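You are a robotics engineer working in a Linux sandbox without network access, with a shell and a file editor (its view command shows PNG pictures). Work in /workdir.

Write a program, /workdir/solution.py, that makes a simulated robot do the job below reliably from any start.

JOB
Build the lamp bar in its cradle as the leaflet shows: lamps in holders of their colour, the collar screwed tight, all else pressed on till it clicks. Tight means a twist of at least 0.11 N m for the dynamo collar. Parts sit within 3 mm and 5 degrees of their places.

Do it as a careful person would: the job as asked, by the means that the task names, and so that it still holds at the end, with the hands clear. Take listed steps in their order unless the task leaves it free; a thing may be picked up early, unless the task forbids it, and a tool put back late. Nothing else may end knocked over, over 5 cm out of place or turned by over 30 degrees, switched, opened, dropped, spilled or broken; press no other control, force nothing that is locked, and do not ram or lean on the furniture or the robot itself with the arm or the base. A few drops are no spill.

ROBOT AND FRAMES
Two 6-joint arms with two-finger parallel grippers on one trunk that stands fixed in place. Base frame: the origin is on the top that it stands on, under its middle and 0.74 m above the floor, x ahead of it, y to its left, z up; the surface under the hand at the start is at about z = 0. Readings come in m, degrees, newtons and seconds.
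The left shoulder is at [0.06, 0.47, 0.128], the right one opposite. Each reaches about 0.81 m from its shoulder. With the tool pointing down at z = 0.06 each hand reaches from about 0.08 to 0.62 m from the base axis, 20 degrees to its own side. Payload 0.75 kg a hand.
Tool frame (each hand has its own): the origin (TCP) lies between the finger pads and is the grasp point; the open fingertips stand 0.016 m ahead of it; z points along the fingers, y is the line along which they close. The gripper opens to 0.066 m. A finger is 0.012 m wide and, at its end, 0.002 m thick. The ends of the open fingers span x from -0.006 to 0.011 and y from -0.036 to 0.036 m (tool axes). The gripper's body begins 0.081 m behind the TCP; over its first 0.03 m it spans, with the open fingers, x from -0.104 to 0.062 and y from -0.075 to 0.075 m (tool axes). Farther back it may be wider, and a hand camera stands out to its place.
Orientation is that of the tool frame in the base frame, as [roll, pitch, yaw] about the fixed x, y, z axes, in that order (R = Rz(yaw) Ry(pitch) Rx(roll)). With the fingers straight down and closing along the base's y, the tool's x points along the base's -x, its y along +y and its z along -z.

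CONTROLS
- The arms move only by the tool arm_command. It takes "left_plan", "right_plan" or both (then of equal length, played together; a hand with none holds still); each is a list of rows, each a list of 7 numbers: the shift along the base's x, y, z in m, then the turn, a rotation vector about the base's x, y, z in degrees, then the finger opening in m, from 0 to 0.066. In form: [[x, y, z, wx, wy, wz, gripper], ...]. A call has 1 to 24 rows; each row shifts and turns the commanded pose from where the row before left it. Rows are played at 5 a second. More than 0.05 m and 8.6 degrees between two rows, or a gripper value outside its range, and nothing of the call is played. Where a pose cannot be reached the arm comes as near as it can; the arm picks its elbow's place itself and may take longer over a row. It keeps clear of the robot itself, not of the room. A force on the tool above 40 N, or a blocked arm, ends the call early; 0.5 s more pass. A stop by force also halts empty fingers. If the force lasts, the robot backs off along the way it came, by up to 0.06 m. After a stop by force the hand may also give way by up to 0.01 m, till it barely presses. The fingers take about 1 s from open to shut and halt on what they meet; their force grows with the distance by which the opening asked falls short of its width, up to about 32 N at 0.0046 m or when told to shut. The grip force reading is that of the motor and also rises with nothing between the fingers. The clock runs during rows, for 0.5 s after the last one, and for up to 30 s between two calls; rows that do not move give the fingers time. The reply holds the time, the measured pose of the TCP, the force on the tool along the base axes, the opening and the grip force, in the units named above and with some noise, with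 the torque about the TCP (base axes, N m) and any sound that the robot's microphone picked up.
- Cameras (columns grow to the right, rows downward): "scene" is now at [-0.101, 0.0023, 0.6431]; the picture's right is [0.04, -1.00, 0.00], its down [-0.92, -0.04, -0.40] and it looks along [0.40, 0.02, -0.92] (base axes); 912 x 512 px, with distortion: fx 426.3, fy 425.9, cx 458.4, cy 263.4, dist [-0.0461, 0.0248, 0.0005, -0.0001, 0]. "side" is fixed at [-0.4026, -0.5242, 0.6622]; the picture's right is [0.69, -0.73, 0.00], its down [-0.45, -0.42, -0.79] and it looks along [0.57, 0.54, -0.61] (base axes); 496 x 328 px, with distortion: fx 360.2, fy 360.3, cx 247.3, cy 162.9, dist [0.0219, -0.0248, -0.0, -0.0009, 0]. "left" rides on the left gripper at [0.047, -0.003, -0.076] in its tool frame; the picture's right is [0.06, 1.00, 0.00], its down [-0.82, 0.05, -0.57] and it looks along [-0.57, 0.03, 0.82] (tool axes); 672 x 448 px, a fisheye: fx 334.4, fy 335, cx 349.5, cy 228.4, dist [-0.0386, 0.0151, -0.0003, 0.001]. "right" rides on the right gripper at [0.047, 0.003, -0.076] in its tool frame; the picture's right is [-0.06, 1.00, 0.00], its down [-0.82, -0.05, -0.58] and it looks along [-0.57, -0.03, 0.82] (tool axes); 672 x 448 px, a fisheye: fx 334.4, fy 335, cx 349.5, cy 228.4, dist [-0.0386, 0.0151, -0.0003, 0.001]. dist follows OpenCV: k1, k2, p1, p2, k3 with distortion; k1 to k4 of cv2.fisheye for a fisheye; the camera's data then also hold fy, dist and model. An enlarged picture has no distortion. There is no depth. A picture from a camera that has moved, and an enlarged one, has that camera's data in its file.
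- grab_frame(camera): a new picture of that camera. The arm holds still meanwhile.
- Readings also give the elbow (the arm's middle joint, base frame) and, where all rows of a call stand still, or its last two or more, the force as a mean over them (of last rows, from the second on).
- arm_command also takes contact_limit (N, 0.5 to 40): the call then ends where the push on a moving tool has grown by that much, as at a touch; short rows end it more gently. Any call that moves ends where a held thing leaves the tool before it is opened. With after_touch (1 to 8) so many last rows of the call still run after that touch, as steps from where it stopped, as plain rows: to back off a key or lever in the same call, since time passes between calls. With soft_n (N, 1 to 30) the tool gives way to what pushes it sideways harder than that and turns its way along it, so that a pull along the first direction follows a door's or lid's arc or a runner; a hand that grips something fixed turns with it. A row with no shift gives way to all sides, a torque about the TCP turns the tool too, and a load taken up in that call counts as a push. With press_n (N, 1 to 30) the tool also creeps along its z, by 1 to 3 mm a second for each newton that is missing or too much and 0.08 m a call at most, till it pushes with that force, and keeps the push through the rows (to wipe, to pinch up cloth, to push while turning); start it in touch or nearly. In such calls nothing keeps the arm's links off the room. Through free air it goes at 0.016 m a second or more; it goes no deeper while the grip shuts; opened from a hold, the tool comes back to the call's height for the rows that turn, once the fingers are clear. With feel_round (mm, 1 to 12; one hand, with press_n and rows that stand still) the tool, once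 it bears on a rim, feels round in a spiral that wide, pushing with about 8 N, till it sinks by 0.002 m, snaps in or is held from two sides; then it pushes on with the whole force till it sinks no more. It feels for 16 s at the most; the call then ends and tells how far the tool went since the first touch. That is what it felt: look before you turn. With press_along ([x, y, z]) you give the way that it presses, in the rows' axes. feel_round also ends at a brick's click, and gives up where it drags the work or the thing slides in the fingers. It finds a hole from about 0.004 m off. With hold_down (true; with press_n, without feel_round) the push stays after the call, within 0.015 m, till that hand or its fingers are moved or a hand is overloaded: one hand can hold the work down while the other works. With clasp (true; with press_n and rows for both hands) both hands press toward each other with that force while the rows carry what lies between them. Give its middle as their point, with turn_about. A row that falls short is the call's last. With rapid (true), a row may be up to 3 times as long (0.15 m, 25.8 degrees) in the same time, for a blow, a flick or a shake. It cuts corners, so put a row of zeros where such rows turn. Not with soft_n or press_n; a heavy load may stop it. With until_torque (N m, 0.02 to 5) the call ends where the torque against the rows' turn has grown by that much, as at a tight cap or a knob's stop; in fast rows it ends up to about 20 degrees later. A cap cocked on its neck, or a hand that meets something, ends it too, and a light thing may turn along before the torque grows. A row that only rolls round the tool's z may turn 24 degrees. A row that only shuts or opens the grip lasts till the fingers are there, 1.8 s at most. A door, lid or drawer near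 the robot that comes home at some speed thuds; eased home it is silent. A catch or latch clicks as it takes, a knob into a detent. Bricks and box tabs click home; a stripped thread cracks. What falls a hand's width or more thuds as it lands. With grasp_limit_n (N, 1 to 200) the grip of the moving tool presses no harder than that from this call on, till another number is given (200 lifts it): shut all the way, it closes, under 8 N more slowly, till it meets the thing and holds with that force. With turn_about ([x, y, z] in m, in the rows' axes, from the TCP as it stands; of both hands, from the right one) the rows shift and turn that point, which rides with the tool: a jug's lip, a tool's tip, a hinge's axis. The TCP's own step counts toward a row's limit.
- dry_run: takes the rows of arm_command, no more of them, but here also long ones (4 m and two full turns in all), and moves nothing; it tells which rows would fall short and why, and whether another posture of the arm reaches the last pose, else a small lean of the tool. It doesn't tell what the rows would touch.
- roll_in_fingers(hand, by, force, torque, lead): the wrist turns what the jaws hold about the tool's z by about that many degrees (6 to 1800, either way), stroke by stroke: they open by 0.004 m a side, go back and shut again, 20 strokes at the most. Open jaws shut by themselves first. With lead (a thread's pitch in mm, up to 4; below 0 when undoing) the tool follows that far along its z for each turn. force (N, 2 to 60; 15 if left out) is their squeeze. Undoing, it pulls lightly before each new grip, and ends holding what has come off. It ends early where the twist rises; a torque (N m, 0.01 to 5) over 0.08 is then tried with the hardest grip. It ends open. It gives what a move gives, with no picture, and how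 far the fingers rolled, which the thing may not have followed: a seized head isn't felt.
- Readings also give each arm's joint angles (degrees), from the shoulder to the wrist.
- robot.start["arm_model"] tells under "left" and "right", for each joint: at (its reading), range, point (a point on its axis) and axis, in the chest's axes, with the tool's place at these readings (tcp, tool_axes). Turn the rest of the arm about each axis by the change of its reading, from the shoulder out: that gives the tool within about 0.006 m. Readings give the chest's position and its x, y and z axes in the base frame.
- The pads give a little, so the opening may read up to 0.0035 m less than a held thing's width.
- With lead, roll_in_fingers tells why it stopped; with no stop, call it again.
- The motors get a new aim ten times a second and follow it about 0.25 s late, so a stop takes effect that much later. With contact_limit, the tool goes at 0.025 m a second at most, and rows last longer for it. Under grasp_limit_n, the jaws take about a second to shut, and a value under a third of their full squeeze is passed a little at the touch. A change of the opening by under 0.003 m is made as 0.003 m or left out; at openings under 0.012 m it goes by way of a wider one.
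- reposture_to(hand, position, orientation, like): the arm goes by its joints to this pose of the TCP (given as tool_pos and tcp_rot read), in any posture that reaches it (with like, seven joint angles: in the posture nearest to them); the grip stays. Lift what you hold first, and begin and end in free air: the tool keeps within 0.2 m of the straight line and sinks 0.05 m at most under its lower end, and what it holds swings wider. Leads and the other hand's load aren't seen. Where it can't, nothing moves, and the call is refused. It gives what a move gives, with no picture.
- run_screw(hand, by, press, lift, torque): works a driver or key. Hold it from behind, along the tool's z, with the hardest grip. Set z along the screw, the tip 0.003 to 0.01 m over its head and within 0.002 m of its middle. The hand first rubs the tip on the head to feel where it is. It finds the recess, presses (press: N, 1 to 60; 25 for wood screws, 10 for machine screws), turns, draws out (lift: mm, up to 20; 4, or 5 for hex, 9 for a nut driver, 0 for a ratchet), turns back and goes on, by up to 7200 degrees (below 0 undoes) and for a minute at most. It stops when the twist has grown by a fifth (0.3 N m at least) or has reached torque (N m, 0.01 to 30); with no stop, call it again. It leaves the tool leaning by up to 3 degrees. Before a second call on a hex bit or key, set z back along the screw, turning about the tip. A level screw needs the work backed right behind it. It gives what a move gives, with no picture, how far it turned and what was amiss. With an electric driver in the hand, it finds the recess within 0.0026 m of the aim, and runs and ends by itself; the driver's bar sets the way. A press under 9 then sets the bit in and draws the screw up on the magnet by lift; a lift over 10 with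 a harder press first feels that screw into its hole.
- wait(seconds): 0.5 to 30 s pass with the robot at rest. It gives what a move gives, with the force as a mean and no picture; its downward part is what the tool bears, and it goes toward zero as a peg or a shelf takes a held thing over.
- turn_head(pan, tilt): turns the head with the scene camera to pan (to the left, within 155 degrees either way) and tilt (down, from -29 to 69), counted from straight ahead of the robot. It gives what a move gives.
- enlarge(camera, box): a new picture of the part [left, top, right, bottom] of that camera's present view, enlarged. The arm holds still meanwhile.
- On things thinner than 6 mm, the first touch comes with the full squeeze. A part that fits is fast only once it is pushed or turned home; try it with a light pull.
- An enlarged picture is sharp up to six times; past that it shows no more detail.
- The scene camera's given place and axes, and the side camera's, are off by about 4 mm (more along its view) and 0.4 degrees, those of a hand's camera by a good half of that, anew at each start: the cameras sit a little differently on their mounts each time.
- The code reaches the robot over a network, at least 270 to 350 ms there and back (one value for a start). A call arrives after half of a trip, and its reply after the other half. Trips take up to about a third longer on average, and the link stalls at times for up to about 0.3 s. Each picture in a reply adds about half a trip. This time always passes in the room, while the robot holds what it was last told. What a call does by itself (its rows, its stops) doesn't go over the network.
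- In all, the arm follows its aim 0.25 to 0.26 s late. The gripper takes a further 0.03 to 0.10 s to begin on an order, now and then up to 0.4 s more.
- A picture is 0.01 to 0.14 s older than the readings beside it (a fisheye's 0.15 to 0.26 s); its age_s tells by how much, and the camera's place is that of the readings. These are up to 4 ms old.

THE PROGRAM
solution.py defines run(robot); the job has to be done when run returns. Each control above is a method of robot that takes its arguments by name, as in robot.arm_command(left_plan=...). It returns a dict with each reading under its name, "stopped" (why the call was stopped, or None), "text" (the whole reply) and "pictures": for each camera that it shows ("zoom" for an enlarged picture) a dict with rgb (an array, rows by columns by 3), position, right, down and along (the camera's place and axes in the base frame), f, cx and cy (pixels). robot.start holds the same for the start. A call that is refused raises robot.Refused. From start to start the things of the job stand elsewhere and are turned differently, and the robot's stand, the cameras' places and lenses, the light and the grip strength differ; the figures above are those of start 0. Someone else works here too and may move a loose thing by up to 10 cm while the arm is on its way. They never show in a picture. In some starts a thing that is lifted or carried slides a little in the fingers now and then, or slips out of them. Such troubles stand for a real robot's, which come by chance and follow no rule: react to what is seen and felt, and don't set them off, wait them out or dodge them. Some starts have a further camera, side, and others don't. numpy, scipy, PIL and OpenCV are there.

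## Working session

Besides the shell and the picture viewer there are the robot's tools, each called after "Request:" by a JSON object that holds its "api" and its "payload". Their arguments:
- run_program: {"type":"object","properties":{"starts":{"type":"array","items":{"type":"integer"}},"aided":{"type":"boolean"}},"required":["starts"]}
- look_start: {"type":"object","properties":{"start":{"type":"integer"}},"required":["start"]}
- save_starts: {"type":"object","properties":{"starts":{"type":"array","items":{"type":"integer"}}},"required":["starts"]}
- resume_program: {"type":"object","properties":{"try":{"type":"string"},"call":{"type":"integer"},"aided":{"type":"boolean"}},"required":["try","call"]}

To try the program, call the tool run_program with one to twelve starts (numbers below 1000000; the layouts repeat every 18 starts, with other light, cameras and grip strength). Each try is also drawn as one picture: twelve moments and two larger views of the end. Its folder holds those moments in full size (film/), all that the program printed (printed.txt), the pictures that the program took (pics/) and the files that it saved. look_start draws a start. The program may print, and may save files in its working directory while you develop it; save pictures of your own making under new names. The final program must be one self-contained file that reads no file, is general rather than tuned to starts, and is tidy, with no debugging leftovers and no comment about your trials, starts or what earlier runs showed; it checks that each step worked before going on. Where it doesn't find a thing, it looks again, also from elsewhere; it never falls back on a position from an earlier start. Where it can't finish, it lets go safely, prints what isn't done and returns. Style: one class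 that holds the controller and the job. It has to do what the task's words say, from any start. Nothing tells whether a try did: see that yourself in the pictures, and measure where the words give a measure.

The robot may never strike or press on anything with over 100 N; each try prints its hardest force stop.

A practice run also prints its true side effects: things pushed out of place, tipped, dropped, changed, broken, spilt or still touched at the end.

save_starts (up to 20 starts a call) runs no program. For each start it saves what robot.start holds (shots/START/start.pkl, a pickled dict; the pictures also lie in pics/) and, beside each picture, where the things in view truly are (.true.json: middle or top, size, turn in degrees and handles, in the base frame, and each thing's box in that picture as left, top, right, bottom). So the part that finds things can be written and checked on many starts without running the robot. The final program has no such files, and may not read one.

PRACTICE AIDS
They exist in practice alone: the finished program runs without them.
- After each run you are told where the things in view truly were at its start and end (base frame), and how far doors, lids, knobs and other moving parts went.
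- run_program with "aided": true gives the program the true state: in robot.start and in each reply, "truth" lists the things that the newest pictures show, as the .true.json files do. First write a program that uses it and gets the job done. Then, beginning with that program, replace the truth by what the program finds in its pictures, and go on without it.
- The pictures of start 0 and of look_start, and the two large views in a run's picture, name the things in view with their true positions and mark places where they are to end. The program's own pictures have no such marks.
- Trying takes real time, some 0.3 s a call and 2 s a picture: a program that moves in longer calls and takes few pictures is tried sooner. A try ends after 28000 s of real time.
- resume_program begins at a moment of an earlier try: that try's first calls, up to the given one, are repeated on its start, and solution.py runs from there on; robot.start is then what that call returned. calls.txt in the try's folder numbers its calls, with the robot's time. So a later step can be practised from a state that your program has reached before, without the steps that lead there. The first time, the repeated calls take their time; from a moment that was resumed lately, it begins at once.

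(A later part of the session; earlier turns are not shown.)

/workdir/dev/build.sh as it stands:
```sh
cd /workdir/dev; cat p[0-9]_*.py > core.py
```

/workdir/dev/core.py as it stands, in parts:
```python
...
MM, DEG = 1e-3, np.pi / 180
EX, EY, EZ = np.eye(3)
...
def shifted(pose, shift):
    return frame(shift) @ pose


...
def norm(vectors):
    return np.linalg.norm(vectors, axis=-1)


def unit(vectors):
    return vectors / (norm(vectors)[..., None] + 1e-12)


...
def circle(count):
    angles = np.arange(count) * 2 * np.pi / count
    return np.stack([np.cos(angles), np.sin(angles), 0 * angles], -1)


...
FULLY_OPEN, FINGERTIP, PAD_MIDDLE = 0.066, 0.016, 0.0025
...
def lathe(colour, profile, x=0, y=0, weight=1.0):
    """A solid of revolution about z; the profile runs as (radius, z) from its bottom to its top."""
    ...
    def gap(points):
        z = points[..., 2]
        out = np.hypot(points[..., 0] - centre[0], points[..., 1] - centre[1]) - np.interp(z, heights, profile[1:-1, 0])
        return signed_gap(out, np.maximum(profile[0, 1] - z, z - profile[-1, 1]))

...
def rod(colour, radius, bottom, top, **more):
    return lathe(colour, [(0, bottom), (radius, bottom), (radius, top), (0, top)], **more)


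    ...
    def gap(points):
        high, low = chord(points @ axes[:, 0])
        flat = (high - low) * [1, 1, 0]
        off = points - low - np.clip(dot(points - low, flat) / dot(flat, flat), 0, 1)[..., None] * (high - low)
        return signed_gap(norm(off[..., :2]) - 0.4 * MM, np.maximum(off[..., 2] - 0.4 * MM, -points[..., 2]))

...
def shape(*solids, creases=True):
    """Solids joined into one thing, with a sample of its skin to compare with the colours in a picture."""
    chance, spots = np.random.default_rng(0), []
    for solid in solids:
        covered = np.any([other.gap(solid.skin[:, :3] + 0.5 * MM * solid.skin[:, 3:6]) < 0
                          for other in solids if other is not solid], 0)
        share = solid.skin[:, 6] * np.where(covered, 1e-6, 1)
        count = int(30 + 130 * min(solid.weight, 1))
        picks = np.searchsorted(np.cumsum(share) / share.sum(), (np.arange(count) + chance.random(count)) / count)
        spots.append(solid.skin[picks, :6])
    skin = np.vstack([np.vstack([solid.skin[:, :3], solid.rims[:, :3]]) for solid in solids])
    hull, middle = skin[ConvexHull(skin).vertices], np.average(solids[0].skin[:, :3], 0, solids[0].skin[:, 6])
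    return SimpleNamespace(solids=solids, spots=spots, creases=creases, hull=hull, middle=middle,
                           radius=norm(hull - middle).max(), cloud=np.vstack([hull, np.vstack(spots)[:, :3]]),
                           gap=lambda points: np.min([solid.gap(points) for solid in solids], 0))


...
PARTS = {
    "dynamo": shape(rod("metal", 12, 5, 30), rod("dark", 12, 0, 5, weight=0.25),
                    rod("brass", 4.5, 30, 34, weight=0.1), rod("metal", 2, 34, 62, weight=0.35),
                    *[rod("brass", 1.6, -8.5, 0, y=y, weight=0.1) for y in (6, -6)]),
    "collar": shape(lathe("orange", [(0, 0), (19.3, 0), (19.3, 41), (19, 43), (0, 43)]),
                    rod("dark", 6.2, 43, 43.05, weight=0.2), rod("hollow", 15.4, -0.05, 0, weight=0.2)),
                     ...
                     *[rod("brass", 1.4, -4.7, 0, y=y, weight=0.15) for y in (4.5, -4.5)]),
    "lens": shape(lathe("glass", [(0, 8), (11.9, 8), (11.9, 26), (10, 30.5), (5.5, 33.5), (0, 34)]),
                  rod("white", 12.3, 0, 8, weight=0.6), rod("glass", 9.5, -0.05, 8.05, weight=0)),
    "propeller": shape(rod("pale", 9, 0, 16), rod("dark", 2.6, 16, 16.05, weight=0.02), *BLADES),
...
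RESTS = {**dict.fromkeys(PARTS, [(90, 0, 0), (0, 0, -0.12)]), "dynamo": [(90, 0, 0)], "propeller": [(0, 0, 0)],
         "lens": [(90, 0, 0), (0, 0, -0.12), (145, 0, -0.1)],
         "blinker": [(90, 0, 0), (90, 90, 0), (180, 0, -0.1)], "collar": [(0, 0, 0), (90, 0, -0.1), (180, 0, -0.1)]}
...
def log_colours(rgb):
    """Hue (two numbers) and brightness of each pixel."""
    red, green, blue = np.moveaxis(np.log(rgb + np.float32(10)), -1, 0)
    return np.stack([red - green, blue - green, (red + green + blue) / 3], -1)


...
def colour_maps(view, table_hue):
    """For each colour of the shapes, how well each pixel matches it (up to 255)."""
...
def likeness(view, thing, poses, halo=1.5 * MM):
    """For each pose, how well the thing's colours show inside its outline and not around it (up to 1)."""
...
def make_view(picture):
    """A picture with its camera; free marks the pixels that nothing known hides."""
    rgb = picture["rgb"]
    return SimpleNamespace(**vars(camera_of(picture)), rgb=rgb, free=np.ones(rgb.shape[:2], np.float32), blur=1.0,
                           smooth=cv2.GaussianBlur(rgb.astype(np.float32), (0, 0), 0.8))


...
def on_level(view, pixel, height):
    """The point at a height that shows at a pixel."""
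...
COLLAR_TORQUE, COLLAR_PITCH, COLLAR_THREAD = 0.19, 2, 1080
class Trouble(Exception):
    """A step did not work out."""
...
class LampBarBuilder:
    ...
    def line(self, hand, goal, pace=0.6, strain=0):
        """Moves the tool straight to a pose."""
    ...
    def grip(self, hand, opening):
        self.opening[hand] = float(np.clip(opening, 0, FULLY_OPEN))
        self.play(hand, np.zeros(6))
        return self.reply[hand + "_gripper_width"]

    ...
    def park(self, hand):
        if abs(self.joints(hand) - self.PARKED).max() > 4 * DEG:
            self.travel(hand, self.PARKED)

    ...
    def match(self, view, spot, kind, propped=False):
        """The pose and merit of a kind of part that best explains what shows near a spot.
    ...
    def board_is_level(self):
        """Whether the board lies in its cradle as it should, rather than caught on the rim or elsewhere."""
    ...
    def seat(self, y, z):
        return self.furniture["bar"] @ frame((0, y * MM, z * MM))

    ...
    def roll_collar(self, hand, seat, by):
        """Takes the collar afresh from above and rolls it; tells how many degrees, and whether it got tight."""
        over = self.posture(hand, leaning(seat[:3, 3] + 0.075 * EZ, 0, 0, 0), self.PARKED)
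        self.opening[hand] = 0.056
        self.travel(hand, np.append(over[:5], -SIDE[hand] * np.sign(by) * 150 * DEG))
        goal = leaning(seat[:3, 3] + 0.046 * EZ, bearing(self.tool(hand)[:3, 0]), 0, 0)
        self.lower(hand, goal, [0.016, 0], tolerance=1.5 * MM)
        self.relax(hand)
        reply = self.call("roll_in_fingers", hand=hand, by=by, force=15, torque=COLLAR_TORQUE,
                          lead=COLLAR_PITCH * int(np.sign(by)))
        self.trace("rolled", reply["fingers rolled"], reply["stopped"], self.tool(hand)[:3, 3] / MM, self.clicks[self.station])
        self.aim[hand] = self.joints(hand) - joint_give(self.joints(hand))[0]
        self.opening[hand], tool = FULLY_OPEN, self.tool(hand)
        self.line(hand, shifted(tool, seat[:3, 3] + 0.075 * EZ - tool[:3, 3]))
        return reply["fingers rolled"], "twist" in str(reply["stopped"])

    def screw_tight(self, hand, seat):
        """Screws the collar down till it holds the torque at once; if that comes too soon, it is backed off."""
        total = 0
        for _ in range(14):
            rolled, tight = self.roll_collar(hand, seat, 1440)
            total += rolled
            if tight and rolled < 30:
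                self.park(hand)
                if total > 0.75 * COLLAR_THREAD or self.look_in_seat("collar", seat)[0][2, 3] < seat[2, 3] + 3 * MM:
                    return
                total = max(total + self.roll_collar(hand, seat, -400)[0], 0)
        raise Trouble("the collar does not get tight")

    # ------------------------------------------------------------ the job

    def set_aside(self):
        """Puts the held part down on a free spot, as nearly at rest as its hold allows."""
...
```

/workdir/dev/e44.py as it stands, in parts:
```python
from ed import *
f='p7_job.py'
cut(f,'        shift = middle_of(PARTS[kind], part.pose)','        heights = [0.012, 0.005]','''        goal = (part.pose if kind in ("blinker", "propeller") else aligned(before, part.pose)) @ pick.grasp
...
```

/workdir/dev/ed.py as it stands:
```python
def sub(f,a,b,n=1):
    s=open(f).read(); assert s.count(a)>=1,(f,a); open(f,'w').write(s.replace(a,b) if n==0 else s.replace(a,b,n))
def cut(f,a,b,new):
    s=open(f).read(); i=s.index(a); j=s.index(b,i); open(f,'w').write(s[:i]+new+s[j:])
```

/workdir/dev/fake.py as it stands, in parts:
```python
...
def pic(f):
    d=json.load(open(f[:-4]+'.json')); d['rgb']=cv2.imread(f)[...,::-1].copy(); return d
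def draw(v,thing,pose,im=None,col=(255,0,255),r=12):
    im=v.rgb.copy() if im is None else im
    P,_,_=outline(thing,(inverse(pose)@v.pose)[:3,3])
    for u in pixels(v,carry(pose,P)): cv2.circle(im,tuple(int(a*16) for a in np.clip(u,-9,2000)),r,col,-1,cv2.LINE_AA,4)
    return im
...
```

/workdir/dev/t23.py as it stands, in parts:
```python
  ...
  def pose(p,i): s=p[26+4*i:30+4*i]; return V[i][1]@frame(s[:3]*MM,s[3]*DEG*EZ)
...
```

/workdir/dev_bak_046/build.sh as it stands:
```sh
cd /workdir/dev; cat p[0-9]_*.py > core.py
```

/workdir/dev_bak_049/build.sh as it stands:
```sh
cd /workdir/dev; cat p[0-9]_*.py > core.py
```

```bash
cd /workdir/runs/053_start187; cat printed.txt | head -30; ls; ls pics | awk -F_ '$1>=560' | grep png | tr '\n' ' '; cat ../../dev/mon.py; cat ../../dev/p6_plan.py
```

```text
lens: the lens is not where it was
lens: the lens is not where it was
lens: the lens is not where it was
lens: the lens is not where it was
lens: the lens is not where it was
lens: the lens is not where it was
lens: the lens is not where it was
lens: the lens is not where it was
lens: the lens slipped out of the fingers
Not done: no lens is to be found. Still to fit: lens, propeller, cap.
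calls.txt
film
film.png
pics
printed.txt
solution.py
1000_zoom.png 1001_zoom.png 1002_zoom.png 1003_zoom.png 1004_zoom.png 1005_zoom.png 1006_zoom.png 1007_zoom.png 1008_zoom.png 1009_zoom.png 1010_zoom.png 1011_zoom.png 1012_zoom.png 1013_zoom.png 1014_zoom.png 1015_zoom.png 1016_zoom.png 1019_zoom.png 1023_scene.png 1024_zoom.png 1025_zoom.png 1026_zoom.png 1027_zoom.png 1028_zoom.png 1029_zoom.png 1030_zoom.png 1031_scene.png 1032_zoom.png 1033_zoom.png 1034_zoom.png 1035_zoom.png 1036_scene.png 1037_zoom.png 1039_left.png 1040_zoom.png 1041_zoom.png 1042_zoom.png 1043_zoom.png 1044_zoom.png 1045_zoom.png 1048_right.png 1049_zoom.png 1050_zoom.png 1051_zoom.png 1052_zoom.png 1053_zoom.png 1054_zoom.png 1055_zoom.png 1056_zoom.png 1057_zoom.png 1058_zoom.png 1059_zoom.png 1060_zoom.png 1061_zoom.png 1062_zoom.png 1063_zoom.png 1064_zoom.png 1065_zoom.png 1066_zoom.png 1067_zoom.png 1068_zoom.png 1069_zoom.png 1070_zoom.png 1071_zoom.png 1072_zoom.png 1073_zoom.png 1074_zoom.png 1075_zoom.png 1076_zoom.png 1077_zoom.png 1078_zoom.png 1079_zoom.png 1080_zoom.png 1084_left.png 1085_zoom.png 1086_zoom.png 1087_zoom.png 1090_right.png 1091_zoom.png 1092_zoom.png 1093_zoom.png 1094_zoom.png 1095_zoom.png 1096_zoom.png 1097_zoom.png 1098_zoom.png 1099_zoom.png 1100_zoom.png 1101_zoom.png 1104_zoom.png 1107_zoom.png 1114_zoom.png 1115_zoom.png 1116_right.png 1118_zoom.png 1119_zoom.png 1120_right.png 1125_right.png 1127_zoom.png 1128_zoom.png 1131_zoom.png 1132_zoom.png 1133_right.png 1137_right.png 1139_zoom.png 1140_zoom.png 1142_zoom.png 1143_zoom.png 1144_right.png 1154_scene.png 1155_zoom.png 1156_zoom.png 1157_zoom.png 1158_zoom.png 1159_zoom.png 1160_zoom.png 1161_zoom.png 1162_scene.png 1163_zoom.png 1164_zoom.png 1165_zoom.png 1166_scene.png 1168_left.png 1169_zoom.png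 1172_right.png 1173_zoom.png 1174_zoom.png 1175_zoom.png 1176_zoom.png 1177_zoom.png 1178_zoom.png 1179_zoom.png 1180_zoom.png 1181_zoom.png 1182_zoom.png 1183_zoom.png 1184_zoom.png 1185_zoom.png 1186_zoom.png 1187_zoom.png 1188_zoom.png 1189_zoom.png 1190_zoom.png 1191_zoom.png 1192_zoom.png 1193_zoom.png 1196_left.png 1197_zoom.png 1200_right.png 1201_zoom.png 1202_zoom.png 1205_left.png 1206_zoom.png 1207_zoom.png 1210_right.png 1211_zoom.png 1212_zoom.png 1213_zoom.png 1214_zoom.png 1215_zoom.png 1216_zoom.png 1217_zoom.png 1218_zoom.png 1219_zoom.png 1220_zoom.png 1221_zoom.png 1222_zoom.png 1223_zoom.png 1224_zoom.png 1225_zoom.png 1226_zoom.png 1227_zoom.png 1228_zoom.png 1229_zoom.png 1233_left.png 1234_zoom.png 1235_zoom.png 1236_zoom.png 1237_zoom.png 1238_zoom.png 1239_zoom.png 1240_zoom.png 1241_zoom.png 1242_zoom.png 1243_zoom.png 1244_zoom.png 1245_zoom.png 1246_zoom.png 1249_left.png 1250_zoom.png 1251_zoom.png 1252_zoom.png 1253_zoom.png 1254_zoom.png 1255_zoom.png 1256_zoom.png 1257_zoom.png 1260_right.png 1261_zoom.png 1262_zoom.png 1265_left.png 1266_zoom.png 1267_zoom.png 1270_right.png 1271_zoom.png 1272_zoom.png 1273_zoom.png 1274_zoom.png 1275_zoom.png 1276_zoom.png 1277_zoom.png 1278_zoom.png 1279_zoom.png 1280_zoom.png 1281_zoom.png 1282_zoom.png 1283_zoom.png 1285_zoom.png 1286_zoom.png 1287_zoom.png 1288_zoom.png 1290_scene.png 569_zoom.png 586_zoom.png 590_scene.png 591_zoom.png 592_zoom.png 593_zoom.png 594_zoom.png 595_zoom.png 596_zoom.png 597_zoom.png 598_scene.png 599_zoom.png 601_zoom.png 604_zoom.png 622_zoom.png 626_zoom.png 631_zoom.png 633_zoom.png 635_zoom.png 639_scene.png 640_zoom.png 641_zoom.png 642_zoom.png 643_zoom.png 644_zoom.png 645_zoom.png 646_zoom.png 647_scene.png 648_zoom.png 649_zoom.png 651_zoom.png 669_zoom.png 679_zoom.png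 680_zoom.png 681_right.png 699_scene.png 700_zoom.png 702_left.png 703_zoom.png 704_zoom.png 707_right.png 708_zoom.png 709_zoom.png 710_zoom.png 711_zoom.png 712_zoom.png 713_zoom.png 714_zoom.png 715_zoom.png 716_zoom.png 717_zoom.png 718_zoom.png 719_zoom.png 720_zoom.png 721_zoom.png 722_zoom.png 723_zoom.png 724_zoom.png 725_zoom.png 726_zoom.png 729_left.png 730_zoom.png 733_right.png 734_zoom.png 735_zoom.png 736_zoom.png 740_zoom.png 744_scene.png 745_zoom.png 746_zoom.png 747_zoom.png 748_zoom.png 749_zoom.png 750_zoom.png 751_zoom.png 752_scene.png 753_zoom.png 754_zoom.png 755_scene.png 756_zoom.png 758_left.png 759_zoom.png 760_zoom.png 761_zoom.png 762_zoom.png 765_right.png 766_zoom.png 767_zoom.png 768_zoom.png 769_zoom.png 770_zoom.png 771_zoom.png 772_zoom.png 773_zoom.png 774_zoom.png 775_zoom.png 776_zoom.png 777_zoom.png 778_zoom.png 779_zoom.png 780_zoom.png 781_zoom.png 782_zoom.png 783_zoom.png 784_zoom.png 785_zoom.png 786_zoom.png 787_zoom.png 788_zoom.png 789_zoom.png 790_zoom.png 791_zoom.png 793_zoom.png 796_zoom.png 800_scene.png 801_zoom.png 802_zoom.png 803_zoom.png 804_zoom.png 805_zoom.png 806_zoom.png 807_zoom.png 808_scene.png 809_zoom.png 810_zoom.png 811_zoom.png 812_zoom.png 813_scene.png 814_zoom.png 816_left.png 817_zoom.png 818_zoom.png 821_right.png 822_zoom.png 823_zoom.png 824_zoom.png 825_zoom.png 826_zoom.png 827_zoom.png 828_zoom.png 829_zoom.png 830_zoom.png 831_zoom.png 832_zoom.png 833_zoom.png 834_zoom.png 835_zoom.png 836_zoom.png 837_zoom.png 838_zoom.png 839_zoom.png 840_zoom.png 841_zoom.png 842_zoom.png 843_zoom.png 844_zoom.png 845_zoom.png 846_zoom.png 849_left.png 850_zoom.png 853_right.png 854_zoom.png 855_zoom.png 856_zoom.png 860_zoom.png 864_scene.png 865_zoom.png 866_zoom.png 867_zoom.png 868_zoom.png 869_zoom.png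 870_zoom.png 871_zoom.png 872_scene.png 873_zoom.png 874_zoom.png 875_scene.png 876_zoom.png 878_left.png 879_zoom.png 880_zoom.png 883_right.png 884_zoom.png 885_zoom.png 886_zoom.png 887_zoom.png 888_zoom.png 889_zoom.png 890_zoom.png 891_zoom.png 892_zoom.png 893_zoom.png 894_zoom.png 895_zoom.png 896_zoom.png 897_zoom.png 898_zoom.png 899_zoom.png 900_zoom.png 901_zoom.png 902_zoom.png 903_zoom.png 908_zoom.png 914_zoom.png 918_scene.png 919_zoom.png 920_zoom.png 921_zoom.png 922_zoom.png 923_zoom.png 924_zoom.png 925_zoom.png 926_scene.png 927_zoom.png 928_zoom.png 929_scene.png 930_zoom.png 932_left.png 933_zoom.png 934_zoom.png 937_right.png 938_zoom.png 939_zoom.png 940_zoom.png 941_zoom.png 942_zoom.png 943_zoom.png 944_zoom.png 945_zoom.png 946_zoom.png 947_zoom.png 948_zoom.png 949_zoom.png 950_zoom.png 951_zoom.png 952_zoom.png 953_zoom.png 954_zoom.png 955_zoom.png 956_zoom.png 957_zoom.png 960_left.png 961_zoom.png 964_right.png 965_zoom.png 966_zoom.png 967_zoom.png 970_zoom.png 974_scene.png 975_zoom.png 976_zoom.png 977_zoom.png 978_zoom.png 979_zoom.png 980_zoom.png 981_zoom.png 982_scene.png 983_zoom.png 984_zoom.png 985_scene.png 986_zoom.png 988_left.png 989_zoom.png 990_zoom.png 991_zoom.png 992_zoom.png 993_zoom.png 996_right.png 997_zoom.png 998_zoom.png 999_zoom.png """mon.py RUNDIR n n .. -> /tmp/w/mon.png"""
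import cv2,numpy as np,sys,glob
ims=[]
for n in sys.argv[2:]:
    im=cv2.imread(glob.glob(f'/workdir/runs/{sys.argv[1]}/pics/{int(n):03d}_*.png')[0]); h,w=im.shape[:2]; k=min(440/w,296/h)
    im=cv2.resize(im,(int(w*k),int(h*k)),interpolation=cv2.INTER_AREA); o=np.zeros((296,440,3),np.uint8); o[:im.shape[0],:im.shape[1]]=im; cv2.putText(o,n,(4,20),0,0.7,(0,255,255),2); ims.append(o)
while len(ims)%4: ims.append(ims[0]*0)
cv2.imwrite('/tmp/w/mon.png',np.vstack([np.hstack(ims[k:k+4]) for k in range(0,len(ims),4)]))
    # ------------------------------------------------------------ planning

    @staticmethod
    def pinch_width(kind, grasp):
        if abs(grasp[2, 1]) > 0.7:
            return np.ptp(PARTS[kind].hull[:, 2])
        return (13.5 if kind == "blinker" and abs(grasp[0, 1]) > 0.7 else PINCH[kind][2]) * MM

    @staticmethod
    def approaches(kind, pose, to_fit):
        """How a hand may be turned to a part, in the part's frame, as (cost, heading, lean, roll)."""
        up = pose[2, :3]
        if abs(up[2]) < 0.7:
            headings = bearing(up) + np.array([0, -15, 15] + [-30, 30] * (not to_fit)) * DEG
            leans = [40, 45, 52, 60, 75, 90, 105, 120, 135]
        else:
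            headings, leans = np.arange(12) * 30 * DEG, [0, 25, 45] if up[2] > 0 else [180, 155, 135]
        sides = np.unique(np.round(headings / (90 * DEG)) % 4) * 90 * DEG if kind == "blinker" else headings
        ways = [(0, heading, lean * DEG, 0) for heading, lean in product(sides, leans)
                if not to_fit or lean <= (0 if kind == "collar" else 60)]
        if abs(up[2]) < 0.7 and not to_fit and kind != "dynamo":
            ways += [(1.5, heading, 90 * DEG, 90 * DEG) for heading in headings]
        return ways

    @staticmethod
    def blade_cost(tools):
        """What it costs that the fingertips, open or shut, come near the propeller's blades or brush them."""
        tips = carry(tools, np.array(list(product(np.linspace(-4, 9, 6), (-18, -14, -10, 10, 14, 18), [16]))) * MM)
        room, raised = (np.min([blade.gap(tips + lift * EZ) for blade in BLADES], (0, 2)) for lift in (0, 1.5 * MM))
        return np.where(raised > 0, 2 * (1 - ramp(room, 0, 2 * MM)), np.inf)

    def grasps(self, kind, pose, things, to_fit):
        """Ways to pinch a part where it rests, across or end to end, as (cost, the tool's pose in its frame)."""
        low, high, _ = np.array(PINCH[kind]) * MM
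        ends, axis = PARTS[kind].hull[:, 2], np.outer(np.arange(low + MM / 2, high, MM), EZ)
        found = []
        for own, heading, lean, endwise in self.approaches(kind, pose, to_fit):
            heights = [(ends.min() + ends.max()) / 2] if endwise else np.arange(low + MM, high + 6 * MM, MM)
            heights, depths = np.meshgrid(heights, np.arange(0, 0.021, MM))
            grasps = (frame(np.outer(heights, EZ)) @ leaning((0, 0, 0), heading, lean, endwise)
                      @ frame(np.outer(depths - FINGERTIP, EZ)))
            width = self.pinch_width(kind, grasps[0])
            for roll in 0, np.pi:
                tools = grasps @ turned(EZ, roll) @ frame(-PAD_MIDDLE * EX)
                x, _, z = np.moveaxis(carry(inverse(tools), axis) - PAD_MIDDLE * EX, -1, 0)
                pad = ramp(np.minimum(FINGERTIP - z, 5 * MM + 0.32 * (FINGERTIP - z) - abs(x)), 0, 2.5 * MM).sum(1)
                tips = carry(tools, np.array(list(product((-4, 9), (-1, 1), [1]))) * [MM, width / 2, FINGERTIP])
                room = self.gaps(carry(pose, tips), things).min(1)
                foot = tips[..., 2].min(1) - low if to_fit else np.ones(len(tips))
                cost = (4 / (pad + 0.1) + 0.3 * (1 - ramp(room, 0, 2.5 * MM)) + 20 * abs(depths.ravel() - 0.007)
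                        + 0.4 * (1 - ramp(foot, 0, 4 * MM)))
                if kind == "propeller":
                    cost += self.blade_cost(tools)
                cost[(room < MM) | (foot < 1.5 * MM) | (pad < 2)] = np.inf
                if np.isfinite(cost).any():
                    found.append((own + cost.min() + 2 * abs((pose @ tools[0])[2, 1]), tools[cost.argmin()]))
        return found

    def reach(self, hand, tools, openings, things, margin=0.3 * MM, press=False):
        """For tool poses that are come at from above: the cost (inf if not possible) and posture of each."""
        postures = self.postures(hand, tools)
        hover = self.postures(hand, above(tools, HOVER))
        room = np.minimum(joint_room(postures), joint_room(hover))
        postures = np.nan_to_num(postures)
        cost = (2 * (1 - ramp(room, 2 * DEG, 15 * DEG)) + 0.6 * (1 - ramp(abs(postures[..., 4]), 5 * DEG, 25 * DEG))
                + 0.15 * norm(postures[..., [3, 5]]) + 1.5 * (1 - ramp(postures[..., 2], 25 * DEG, 70 * DEG)))
        span = norm(tools[:, None, :2, 3] - SHOULDER[hand][:2])
        cost += 6 * ramp(postures[..., 0], 85 * DEG, 105 * DEG) * ramp(span, 0.3, 0.45)  # behind the trunk
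        if press:
            give = joint_loads(hand, postures, np.zeros(3), -EZ) / STIFFNESS
            body = carry(tool_pose(hand, np.stack([postures, postures + 30 * give])), hand_points(0.02)[::9])
            cost += 60 * norm(give) + 2.5 * (1 - ramp(TRUNK.gap(body).min((0, -1)), 0, 0.02))
            cost += 4 * ramp(span, 0.54, 0.62)
        cost[(room < 3 * DEG) | (abs(np.nan_to_num(hover) - postures).max(-1) > 40 * DEG)] = np.inf
        cost[self.back_room(hand, hover) < 0.012] = np.inf
        postures, cost = postures[np.arange(len(cost)), cost.argmin(1)], cost.min(1)
        fine = np.isfinite(cost)
        if fine.any():
            spare = np.min([self.clearance(hand, postures[fine], opening, things) for opening in openings], 0)
            raised = self.clearance(hand, self.postures_near(hand, above(tools[fine], 4 * MM), postures[fine]),
                                    max(openings), things)
            cost[fine] += np.where(spare > margin, 2 * (1 - ramp(raised, 0, 4.5 * MM)), np.inf)
        return cost, postures

    def postures_near(self, hand, tools, like):
        options = self.postures(hand, tools)
        return options[np.arange(len(like)), np.nan_to_num(norm(options - like[:, None]), nan=99).argmin(1)]

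    def picks(self, kind, pose, things, to_fit):
        """Ways to pick a part up, the best first."""
        found, by_width = [], {}
        for own, grasp in self.grasps(kind, pose, things, to_fit):
            by_width.setdefault(self.pinch_width(kind, grasp), []).append((own, grasp))
        for hand, (width, grasps) in product(SIDE, by_width.items()):
            for extra, penalty in (0.016, 0), (0.009, 0.4), (0.005, 1.2):
                if not grasps:
                    break
                tools = pose @ np.array([grasp for _, grasp in grasps])
                costs, postures = self.reach(hand, tools, (width, width + extra), things)
                found += [SimpleNamespace(cost=cost + own + penalty + self.restlessness * self.chance.random(),
                                          hand=hand, grasp=grasp, posture=posture, opening=width + extra, rest=None)
                          for cost, posture, (own, grasp) in zip(costs, postures, grasps) if np.isfinite(cost)]
                grasps = [grasp for grasp, cost in zip(grasps, costs) if cost > 1]
        return sorted(found, key=lambda pick: pick.cost)

    def fits(self, kind, hand, grasp, seat, things, margin=1.3 * MM):
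        """Ways to bring a part so held to its seat, best in the head's view: costs, its poses there, postures."""
        turns = np.array(FITTING_TURNS.get(kind, range(0, 360, 15))) * DEG
        poses, width = seat @ turned(EZ, turns), self.pinch_width(kind, grasp)
        costs, postures = self.reach(hand, poses @ grasp, (width + 0.009,), things, margin, press=True)
        spots, eye = carry(seat, PARTS[kind].spots[0][::8, :3]), self.camera_now("scene").pose[:3, 3]
        rays = spots[:, None] + unit(eye - spots)[:, None] * np.geomspace(0.003, 0.25, 24)[:, None]
        for k in np.flatnonzero(np.isfinite(costs)):
            hidden = inside_hand(carry(inverse(poses[k] @ grasp), rays), width).any(1).mean()
            costs[k] += 1.5 * ramp(hidden, 0.4, 0.85) * (kind != "collar")
        return costs, poses, postures

    def plan_direct(self, kind, pose, seat, things):
        """The best pick from which a part can go straight to its seat, or None."""
        best = None
        for pick in self.picks(kind, pose, things, to_fit=True):
            if best and pick.cost > best.cost - 0.2:
                break
            pick.cost += self.fits(kind, pick.hand, pick.grasp, seat, things)[0].min()
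            pick.cost += TOP_VIEW_COST[kind] * (pick.grasp[2, 0] > 0.1)
            if np.isfinite(pick.cost) and (best is None or pick.cost < best.cost):
                best = pick
        return best

    def free_spots(self, hand, things):
        """A few places on the table, with room around them, where a hand works well."""
        grid = floor_grid(0.02).reshape(-1, 3)
        inside = carry(inverse(self.furniture["bar"]), grid)
        grid = grid[(abs(inside[:, 1]) < 0.36) & (inside[:, 0] > -0.2) & (inside[:, 0] < 0.17)]
        grid = grid[norm(grid - self.furniture["bar"][:3, 3]) > PARTS["propeller"].radius + 0.03]
        room = np.min([thing.gap(carry(inverse(pose), grid + 5 * MM * EZ)) for thing, pose in things], 0)
        cost = (abs(norm(grid[:, :2] - SHOULDER[hand][:2]) - 0.38) + 0.5 * norm(grid - self.furniture["bar"][:3, 3])
                - 4 * np.minimum(room, 0.065) + 3 * np.maximum(0.17 - norm(grid), 0))
        spots = []
        for spot in grid[room > 0.03][np.argsort(cost[room > 0.03])]:
            if len(spots) < 4 and all(norm(spot - other) > 0.07 for other in spots):
                spots.append(spot)
        return spots

    @staticmethod
    def rests(kind, grasp, spot, tilt, hand):
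        """Poses in which a part so held may be put down at a spot; a lying one has its top toward a shoulder."""
        thing = PARTS[kind]
        rolled = turned(EY, tilt) @ turned(EZ, np.arange(0, 360, 90 if kind == "blinker" else 5) * DEG)
        heights = (rolled @ grasp)[:, 2]
        upright = rolled[np.argmin(3 * abs(heights[:, 1]) + heights[:, 2]) if tilt else 0] @ frame(-thing.middle)
        headings = bearing(SHOULDER[hand] - spot) + np.array([0, -30, 30] if tilt else range(0, 360, 45)) * DEG
        return shifted(turned(EZ, headings) @ upright, spot - carry(upright, thing.hull)[:, 2].min() * EZ)

    def put_downs(self, kind, pick, spots, tilt, things):
        """The pick, once for each pose in which it can put its part down at one of the spots."""
        rests = [(rest, (k, hand, turn)) for k, spot in enumerate(spots) for hand in SIDE
                 if 0.25 < norm(spot - SHOULDER[hand]) < 0.6
                 for turn, rest in enumerate(self.rests(kind, pick.grasp, spot, tilt, hand))]
        if not rests:
            return []
        tools = shifted(np.array([rest for rest, _ in rests]), 2 * MM * EZ) @ pick.grasp
        costs, postures = self.reach(pick.hand, tools, (self.pinch_width(kind, pick.grasp) + 0.01,), things)
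        return [SimpleNamespace(**{**vars(pick), "cost": pick.cost + cost, "rest": rest, "rest_posture": posture,
                                   "where": where if tilt else where[0]})
                for (rest, where), cost, posture in zip(rests, costs, postures)
                if np.isfinite(cost) and self.gaps(carry(rest, PARTS[kind].cloud) + 2 * MM * EZ, things).min() > 0]

    def yet_to_come(self, kind):
        """The parts, as (shape, pose), that are not fitted now but may be by the time that one of a kind is."""
        last = max(k for k, step in enumerate(STEPS) if any(other == kind for other, _, _ in step))
        return [(PARTS[other], self.seat(y, z)) for step in STEPS[:last + (KIT[kind] > 1)] for other, y, z in step]

    def plan_move(self, kind, pose, seat, things, limit=np.inf):
        """The best pick, with a pose to put the part down in from which it is easy to fit; or None."""
        picks = self.picks(kind, pose, things, to_fit=False)
        spots = [spot for hand in SIDE for spot in self.free_spots(hand, things)]
        for tilt in [0, 90 * DEG] if kind in STANDING else [90 * DEG]:
            options = [option for hand in SIDE for pick in [pick for pick in picks if pick.hand == hand][:8]
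                       for option in self.put_downs(kind, pick, spots, tilt, things)]
            options.sort(key=lambda option: option.cost)
            best, tried = None, set()
            for option in options:
                if option.where not in tried and option.cost + 1 < (best.cost if best else limit):
                    tried.add(option.where)
                    onward = self.plan_direct(kind, option.rest, seat, things)
                    option.cost += 0.5 + (onward.cost if onward else 20 + norm(option.rest[:3, 3] - seat[:3, 3]))
                    if option.cost < (best.cost if best else limit):
                        best = option
            if best:
                return best
        return None

    def choose(self, kind, seat):
        """The part to handle next for a seat, and how: straight to the seat, or to a better place first.

        A part that lies at the seat goes first. Where nothing can be taken clear of everything, the fingers
        may nudge what is next to it.
        """
        parts = sorted(self.loose_parts(kind), key=lambda part: part.failures + norm(part.pose[:3, 3] - seat[:3, 3]))
        parts = [part for part in parts if part.off(seat) < 0.035] or parts
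        for nudging in 0, 2 * MM, 4 * MM, 8 * MM:
            best, chosen = np.inf, None
            for direct, part in product([True, False], parts):
                if best < part.failures + (1.3 if direct else 2.6):
                    continue
                things = [(shrunk(thing, nudging), pose) for thing, pose in self.surroundings(without=part)]
                pick = (self.plan_direct(kind, part.pose, seat, things) if direct
                        else self.plan_move(kind, part.pose, seat, things, best - part.failures))
                if pick and pick.cost + part.failures < best:
                    best, chosen = pick.cost + part.failures, (part, pick)
            if chosen:
                return chosen
        raise Trouble(f"no way to take a {kind}")

    def seat(self, y, z):
        return self.furniture["bar"] @ frame((0, y * MM, z * MM))
```

```bash
cd /workdir/dev; export OMP_NUM_THREADS=1; python mon.py 053_start187 569 586 601 604 622 626 635 648 740 1104 1107 1115
```

```text
(no output)
```

View /tmp/w/mon.png

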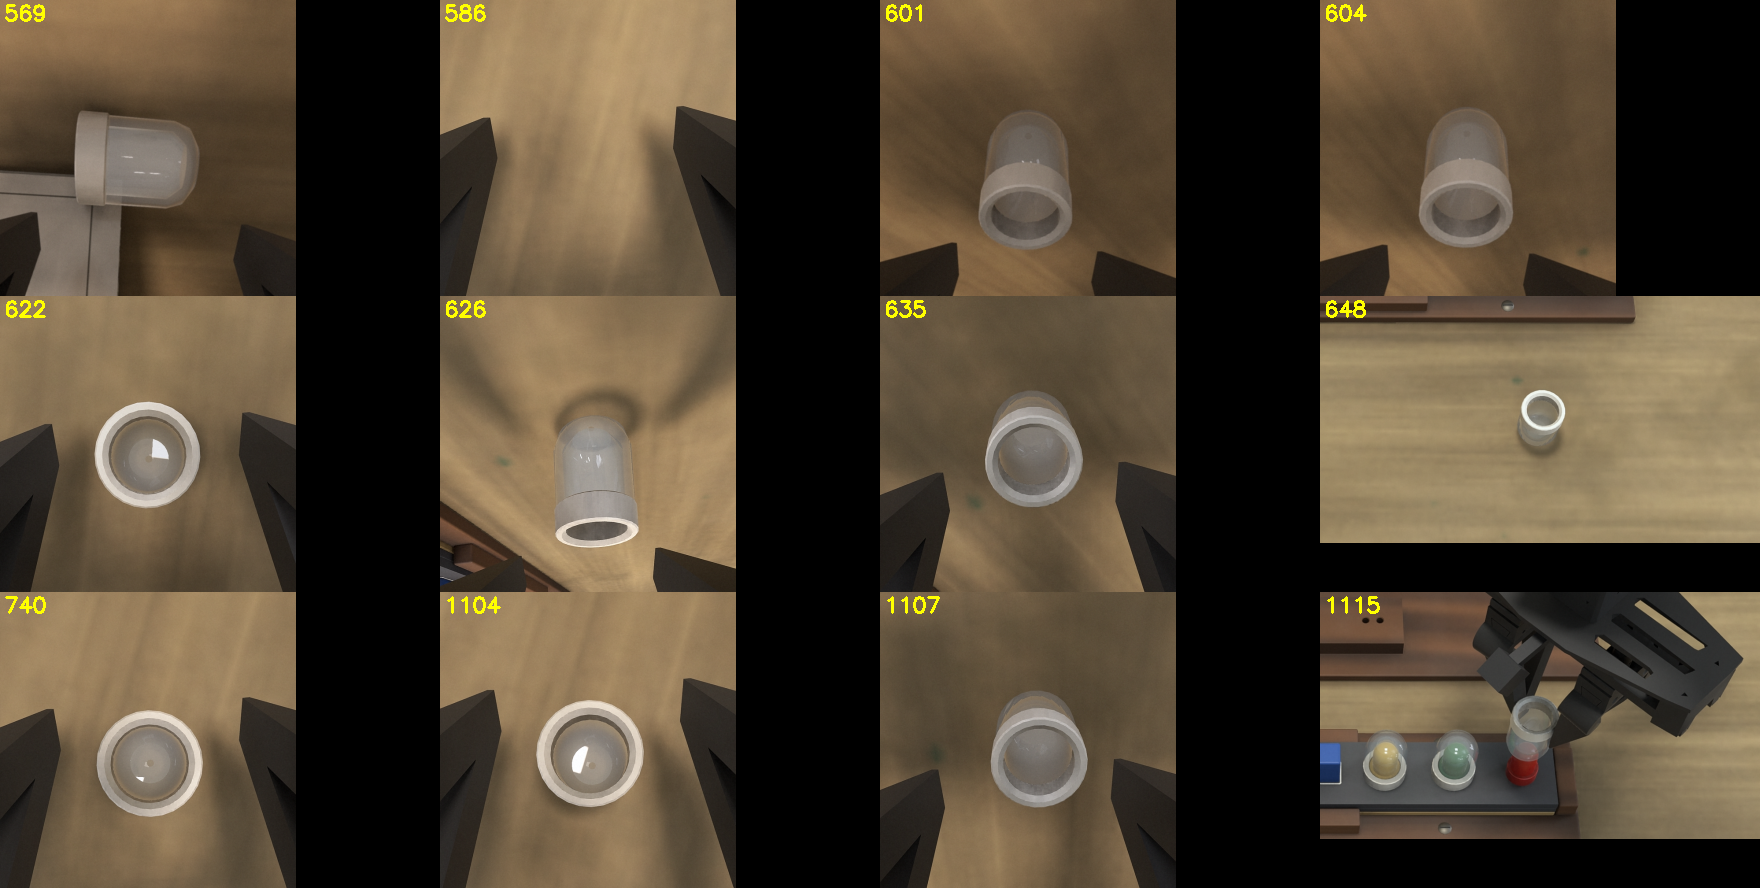

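```bash
cd /workdir/dev; export OMP_NUM_THREADS=1; sh build.sh; cat > t_up.py <<'EOF'
from fake import *
import sys
R='/workdir/runs/053_start187/pics/'
class B(LampBarBuilder):
    def __init__(s):
        s.furniture={}; s.fitted=[]; s.loose=[]; s.chance=np.random.default_rng(0)
    def supports(s): return []
    def gaps(s,p,t): return p[...,2]+1 if not t else 0
    def may_lean(s,t,p): return False
b=B()
def view_of(n,px):
    v=make_view(pic(glob.glob(R+f'{n:03d}_*.png')[0]))
    spot=on_level(v,np.array(px)*v.size,0.017)
    t=log_colours(cv2.blur(v.rgb,(3,3))); ok=(t[...,2]>4.0)&(t[...,1]<-0.2)
    hue=np.median(t[ok][:,:2],0)
    v.free=np.float32(cv2.erode(np.uint8((t[...,2]>4.05)|(t[...,1]<-0.25)|(cv2.circle(np.zeros(t.shape[:2],np.uint8),tuple(int(a) for a in np.array(px)*v.size),int(.3*v.size[1]),1,-1)>0)),np.ones((5,5))))
    d=norm(spot-v.pose[:3,3]); v.grain=v.focal[0]/d*MM; v.slack=2*MM*unit(spot-v.pose[:3,3]); v.maps=colour_maps(v,hue)
    v.soft=cv2.convertScaleAbs(cv2.GaussianBlur(v.smooth,(0,0),0.3*v.grain))
    if v.grain>5:
        v.blur=v.grain/5; v.smooth=cv2.GaussianBlur(v.smooth,(0,0),0.6*v.blur)
    return v,spot
ims=[]
for n,px in [(601,(.49,.6)),(622,(.5,.53)),(626,(.53,.62)),(635,(.52,.52)),(648,(.505,.5)),(740,(.5,.57)),(1104,(.5,.54)),(1107,(.54,.54))]:
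    v,spot=view_of(n,px); out=[]
    best=None
    for rest in [(90,0,0),(0,0,0),(145,0,0),(180,0,0)]:
        core.RESTS['lens']=[rest]
        p,m=b.match(v,spot,'lens'); out.append(f'{rest[0]}:{m:.2f}(c{likeness(v,PARTS["lens"],p):.2f},t{np.arccos(p[2,2])/DEG:.0f})')
        if rest[0]==180: best=p
    print(n,(spot/MM).round(),*out)
    im=draw(v,PARTS['lens'],best); h,w=im.shape[:2]; k=min(440/w,400/h); im=cv2.resize(im,None,fx=k,fy=k); o=np.zeros((400,440,3),np.uint8); o[:im.shape[0],:im.shape[1]]=im; ims.append(o)
cv2.imwrite('/tmp/w/up.png',np.vstack([np.hstack(ims[:4]),np.hstack(ims[4:])])[...,::-1])
EOF
time python t_up.py
```

```text
601 [358. 468.  17.] 90:1.11(c0.61,t90) 0:0.98(c0.52,t0) 145:1.15(c0.61,t161) 180:1.48(c0.78,tnan)
622 [ 164. -104.   17.] 90:0.99(c0.43,t90) 0:0.74(c0.12,t0) 145:0.91(c0.50,t146) 180:0.91(c0.61,t180)
626 [ 165. -110.   17.] 90:0.96(c0.57,t90) 0:0.94(c0.61,t0) 145:1.14(c0.67,t156) 180:1.01(c0.63,t180)
635 [ 165. -100.   17.] 90:1.01(c0.54,t90) 0:1.08(c0.51,t0) 145:1.12(c0.51,t154) 180:1.28(c0.47,t180)
648 [161. -99.  17.] 90:0.96(c0.49,t90) 0:1.09(c0.53,t0) 145:1.11(c0.55,t175) 180:1.22(c0.48,t180)
740 [ 162. -102.   17.] 90:0.97(c0.49,t90) 0:0.72(c0.31,t0) 145:0.86(c0.48,t134) 180:0.89(c0.60,t180)
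1104 [161. -98.  17.] 90:1.01(c0.45,t90) 0:1.32(c0.61,t0) 145:0.96(c0.48,t143) 180:1.06(c0.51,t180)
1107 [ 162. -101.   17.] 90:0.99(c0.49,t90) 0:1.05(c0.54,t0) 145:0.96(c0.41,t153) 180:1.37(c0.54,t180)/workdir/dev/t_up.py:28: RuntimeWarning: invalid value encountered in arccos
  p,m=b.match(v,spot,'lens'); out.append(f'{rest[0]}:{m:.2f}(c{likeness(v,PARTS["lens"],p):.2f},t{np.arccos(p[2,2])/DEG:.0f})')

real	0m8.989s
user	0m8.709s
sys	0m0.172s
```

View /tmp/w/up.png

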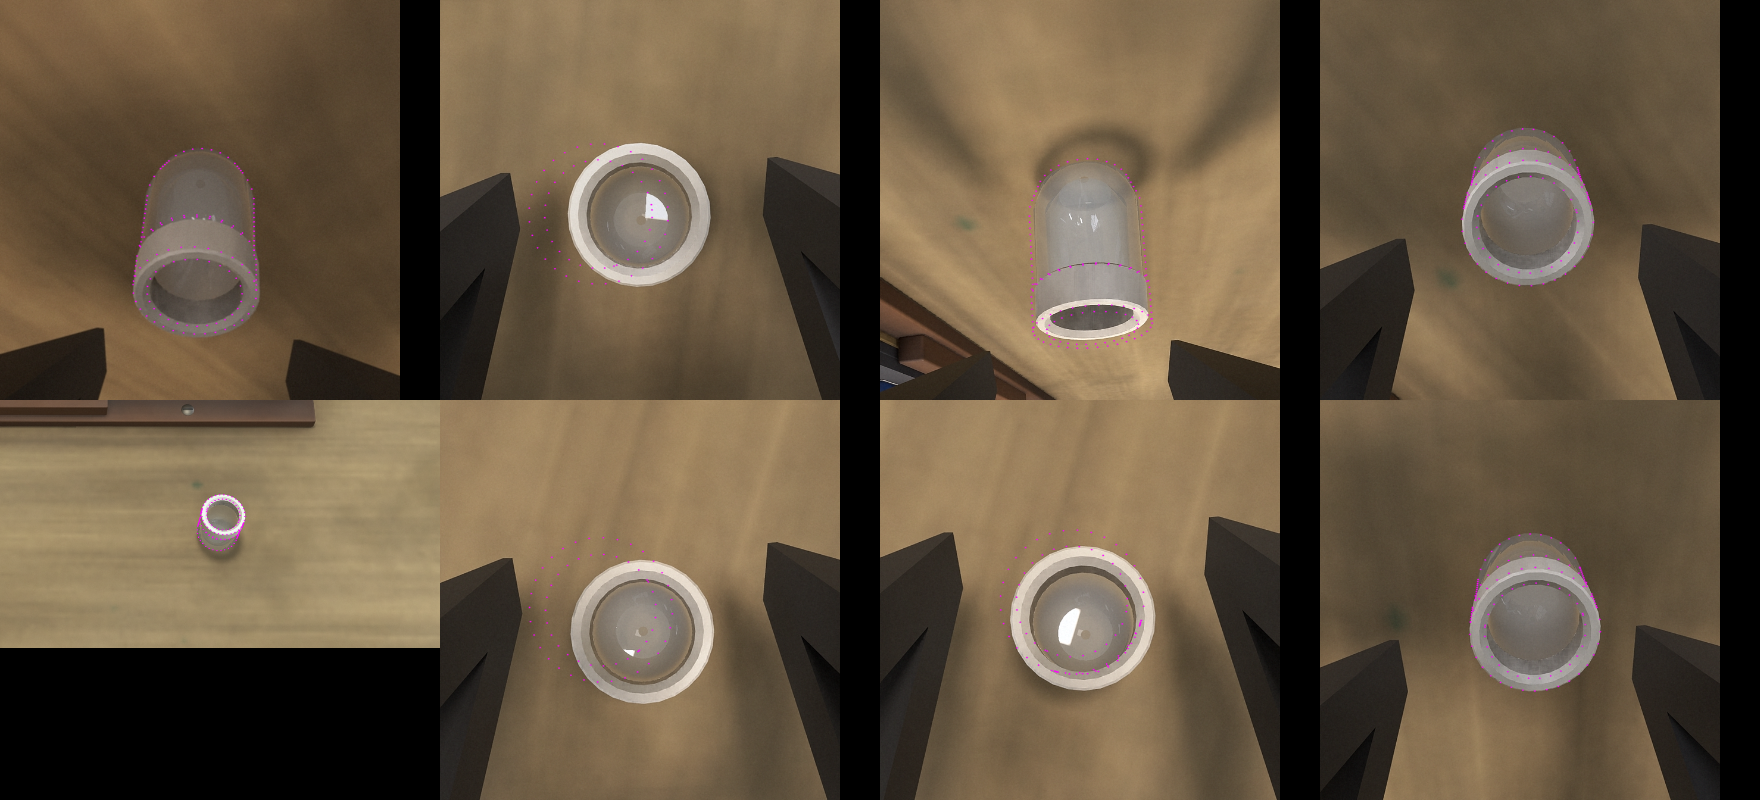

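```bash
cd /workdir/dev; export OMP_NUM_THREADS=1; mkdir -p ../dev_bak_053; cp p[1-7]_*.py ../dev_bak_053/; cp core.py core_old.py; python - <<'EOF'
import sys; sys.path.insert(0,'/workdir/dev')
from ed import *
sub('p2_shapes.py','''        covered = np.any([other.gap(solid.skin[:, :3] + 0.5 * MM * solid.skin[:, 3:6]) < 0
                          for other in solids if other is not solid], 0)''','''        covered = np.any([other.gap(solid.skin[:, :3] + off * MM * solid.skin[:, 3:6]) < 0
                          for other in solids if other is not solid for off in (0.03, 0.5)], 0)''')
sub('p2_shapes.py','''shape(lathe("glass", [(0, 8), (11.9, 8), (11.9, 26), (10, 30.5), (5.5, 33.5), (0, 34)]),
                  rod("white", 12.3, 0, 8, weight=0.6), rod("glass", 9.5, -0.05, 8.05, weight=0)),''','''shape(lathe("glass", [(0, -0.05), (9.5, -0.05), (9.5, 8), (11.9, 8), (11.9, 26), (10, 30.5), (5.5, 33.5),
                                  (0, 34)]),
                  rod("white", 12.3, 0, 8, weight=0.6), rod("glass", 9.5, 8, 8.05, weight=0)),''')
sub('p2_shapes.py','(145, 0, -0.1)],','(145, 0, -0.1), (180, 0, -0.08)],')
sub('p7_job.py','''        self.opening[hand], tool = FULLY_OPEN, self.tool(hand)
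        self.line(hand, shifted(tool, seat[:3, 3] + 0.075 * EZ - tool[:3, 3]))
        return''','''        self.grip(hand, FULLY_OPEN)
        tool = self.tool(hand)
        back = seat[:3, 3] + 0.075 * EZ - tool[:3, 3]
        if norm(back[:2]) > 8 * MM:
            self.line(hand, shifted(tool, back * EZ + 0.025 * EZ))
        else:
            self.line(hand, shifted(tool, back))
        return''')
sub('p7_job.py','''                total = max(total + self.roll_collar(hand, seat, -400)[0], 0)
''','''                total = max(total + self.roll_collar(hand, seat, -400)[0], 0)
            elif total > 1.5 * COLLAR_THREAD:
                self.park(hand)
                if not self.board_is_level():
                    raise Trouble("the board has come out of its place in the cradle")
''')
EOF
sh build.sh; python t_up.py 2>/dev/null; grep -n "def above" -A4 p1_geo.py; grep -h -o "roll_in_fingers.*" ../runs/053_start19[0-4]/calls.txt | head -3; sed -n 120,134p ../runs/053_start192/calls.txt | cut -c1-220
```

```text
601 [358. 468.  17.] 90:1.13(c0.65,t90) 0:0.89(c0.53,t0) 145:1.13(c0.62,t131) 180:1.59(c0.88,tnan)
622 [ 164. -104.   17.] 90:0.99(c0.42,t90) 0:0.59(c0.18,t0) 145:1.37(c0.64,t160) 180:1.49(c0.57,t180)
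626 [ 165. -110.   17.] 90:0.92(c0.63,t90) 0:0.92(c0.61,t0) 145:1.16(c0.61,t157) 180:1.00(c0.60,t180)
635 [ 165. -100.   17.] 90:1.00(c0.50,t90) 0:1.01(c0.49,t0) 145:1.57(c0.74,t154) 180:1.58(c0.76,t180)
648 [161. -99.  17.] 90:0.99(c0.50,t90) 0:1.07(c0.51,t0) 145:1.23(c0.52,t155) 180:1.38(c0.61,t180)
740 [ 162. -102.   17.] 90:1.02(c0.44,t90) 0:0.71(c0.33,t0) 145:1.44(c0.64,t165) 180:1.50(c0.64,t180)
1104 [161. -98.  17.] 90:1.08(c0.47,t90) 0:1.38(c0.65,t0) 145:1.43(c0.69,t161) 180:1.61(c0.69,t180)
1107 [ 162. -101.   17.] 90:1.02(c0.60,t90) 0:1.04(c0.53,tnan) 145:1.59(c0.75,t151) 180:1.57(c0.75,t180)
102:def above(tool, height):
103-    """Tool poses raised as steeply as can be with neither finger moving toward what lies between them."""
104-    closing = tool[..., :3, 1]
105-    return shifted(tool, height * unit(EZ - closing * closing[..., 2:]))
106-
roll_in_fingers
roll_in_fingers
roll_in_fingers
120 318.3 s roll_in_fingers
121 319.8 s arm_command
122 325.7 s arm_command
123 330.1 s arm_command
124 331.4 s arm_command
125 332.5 s arm_command
126 333.9 s arm_command
127 335.1 s arm_command
128 360.0 s roll_in_fingers
129 361.7 s arm_command
130 367.4 s arm_command
131 371.7 s arm_command
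132 373.2 s arm_command
133 374.3 s arm_command
134 375.6 s arm_command
```

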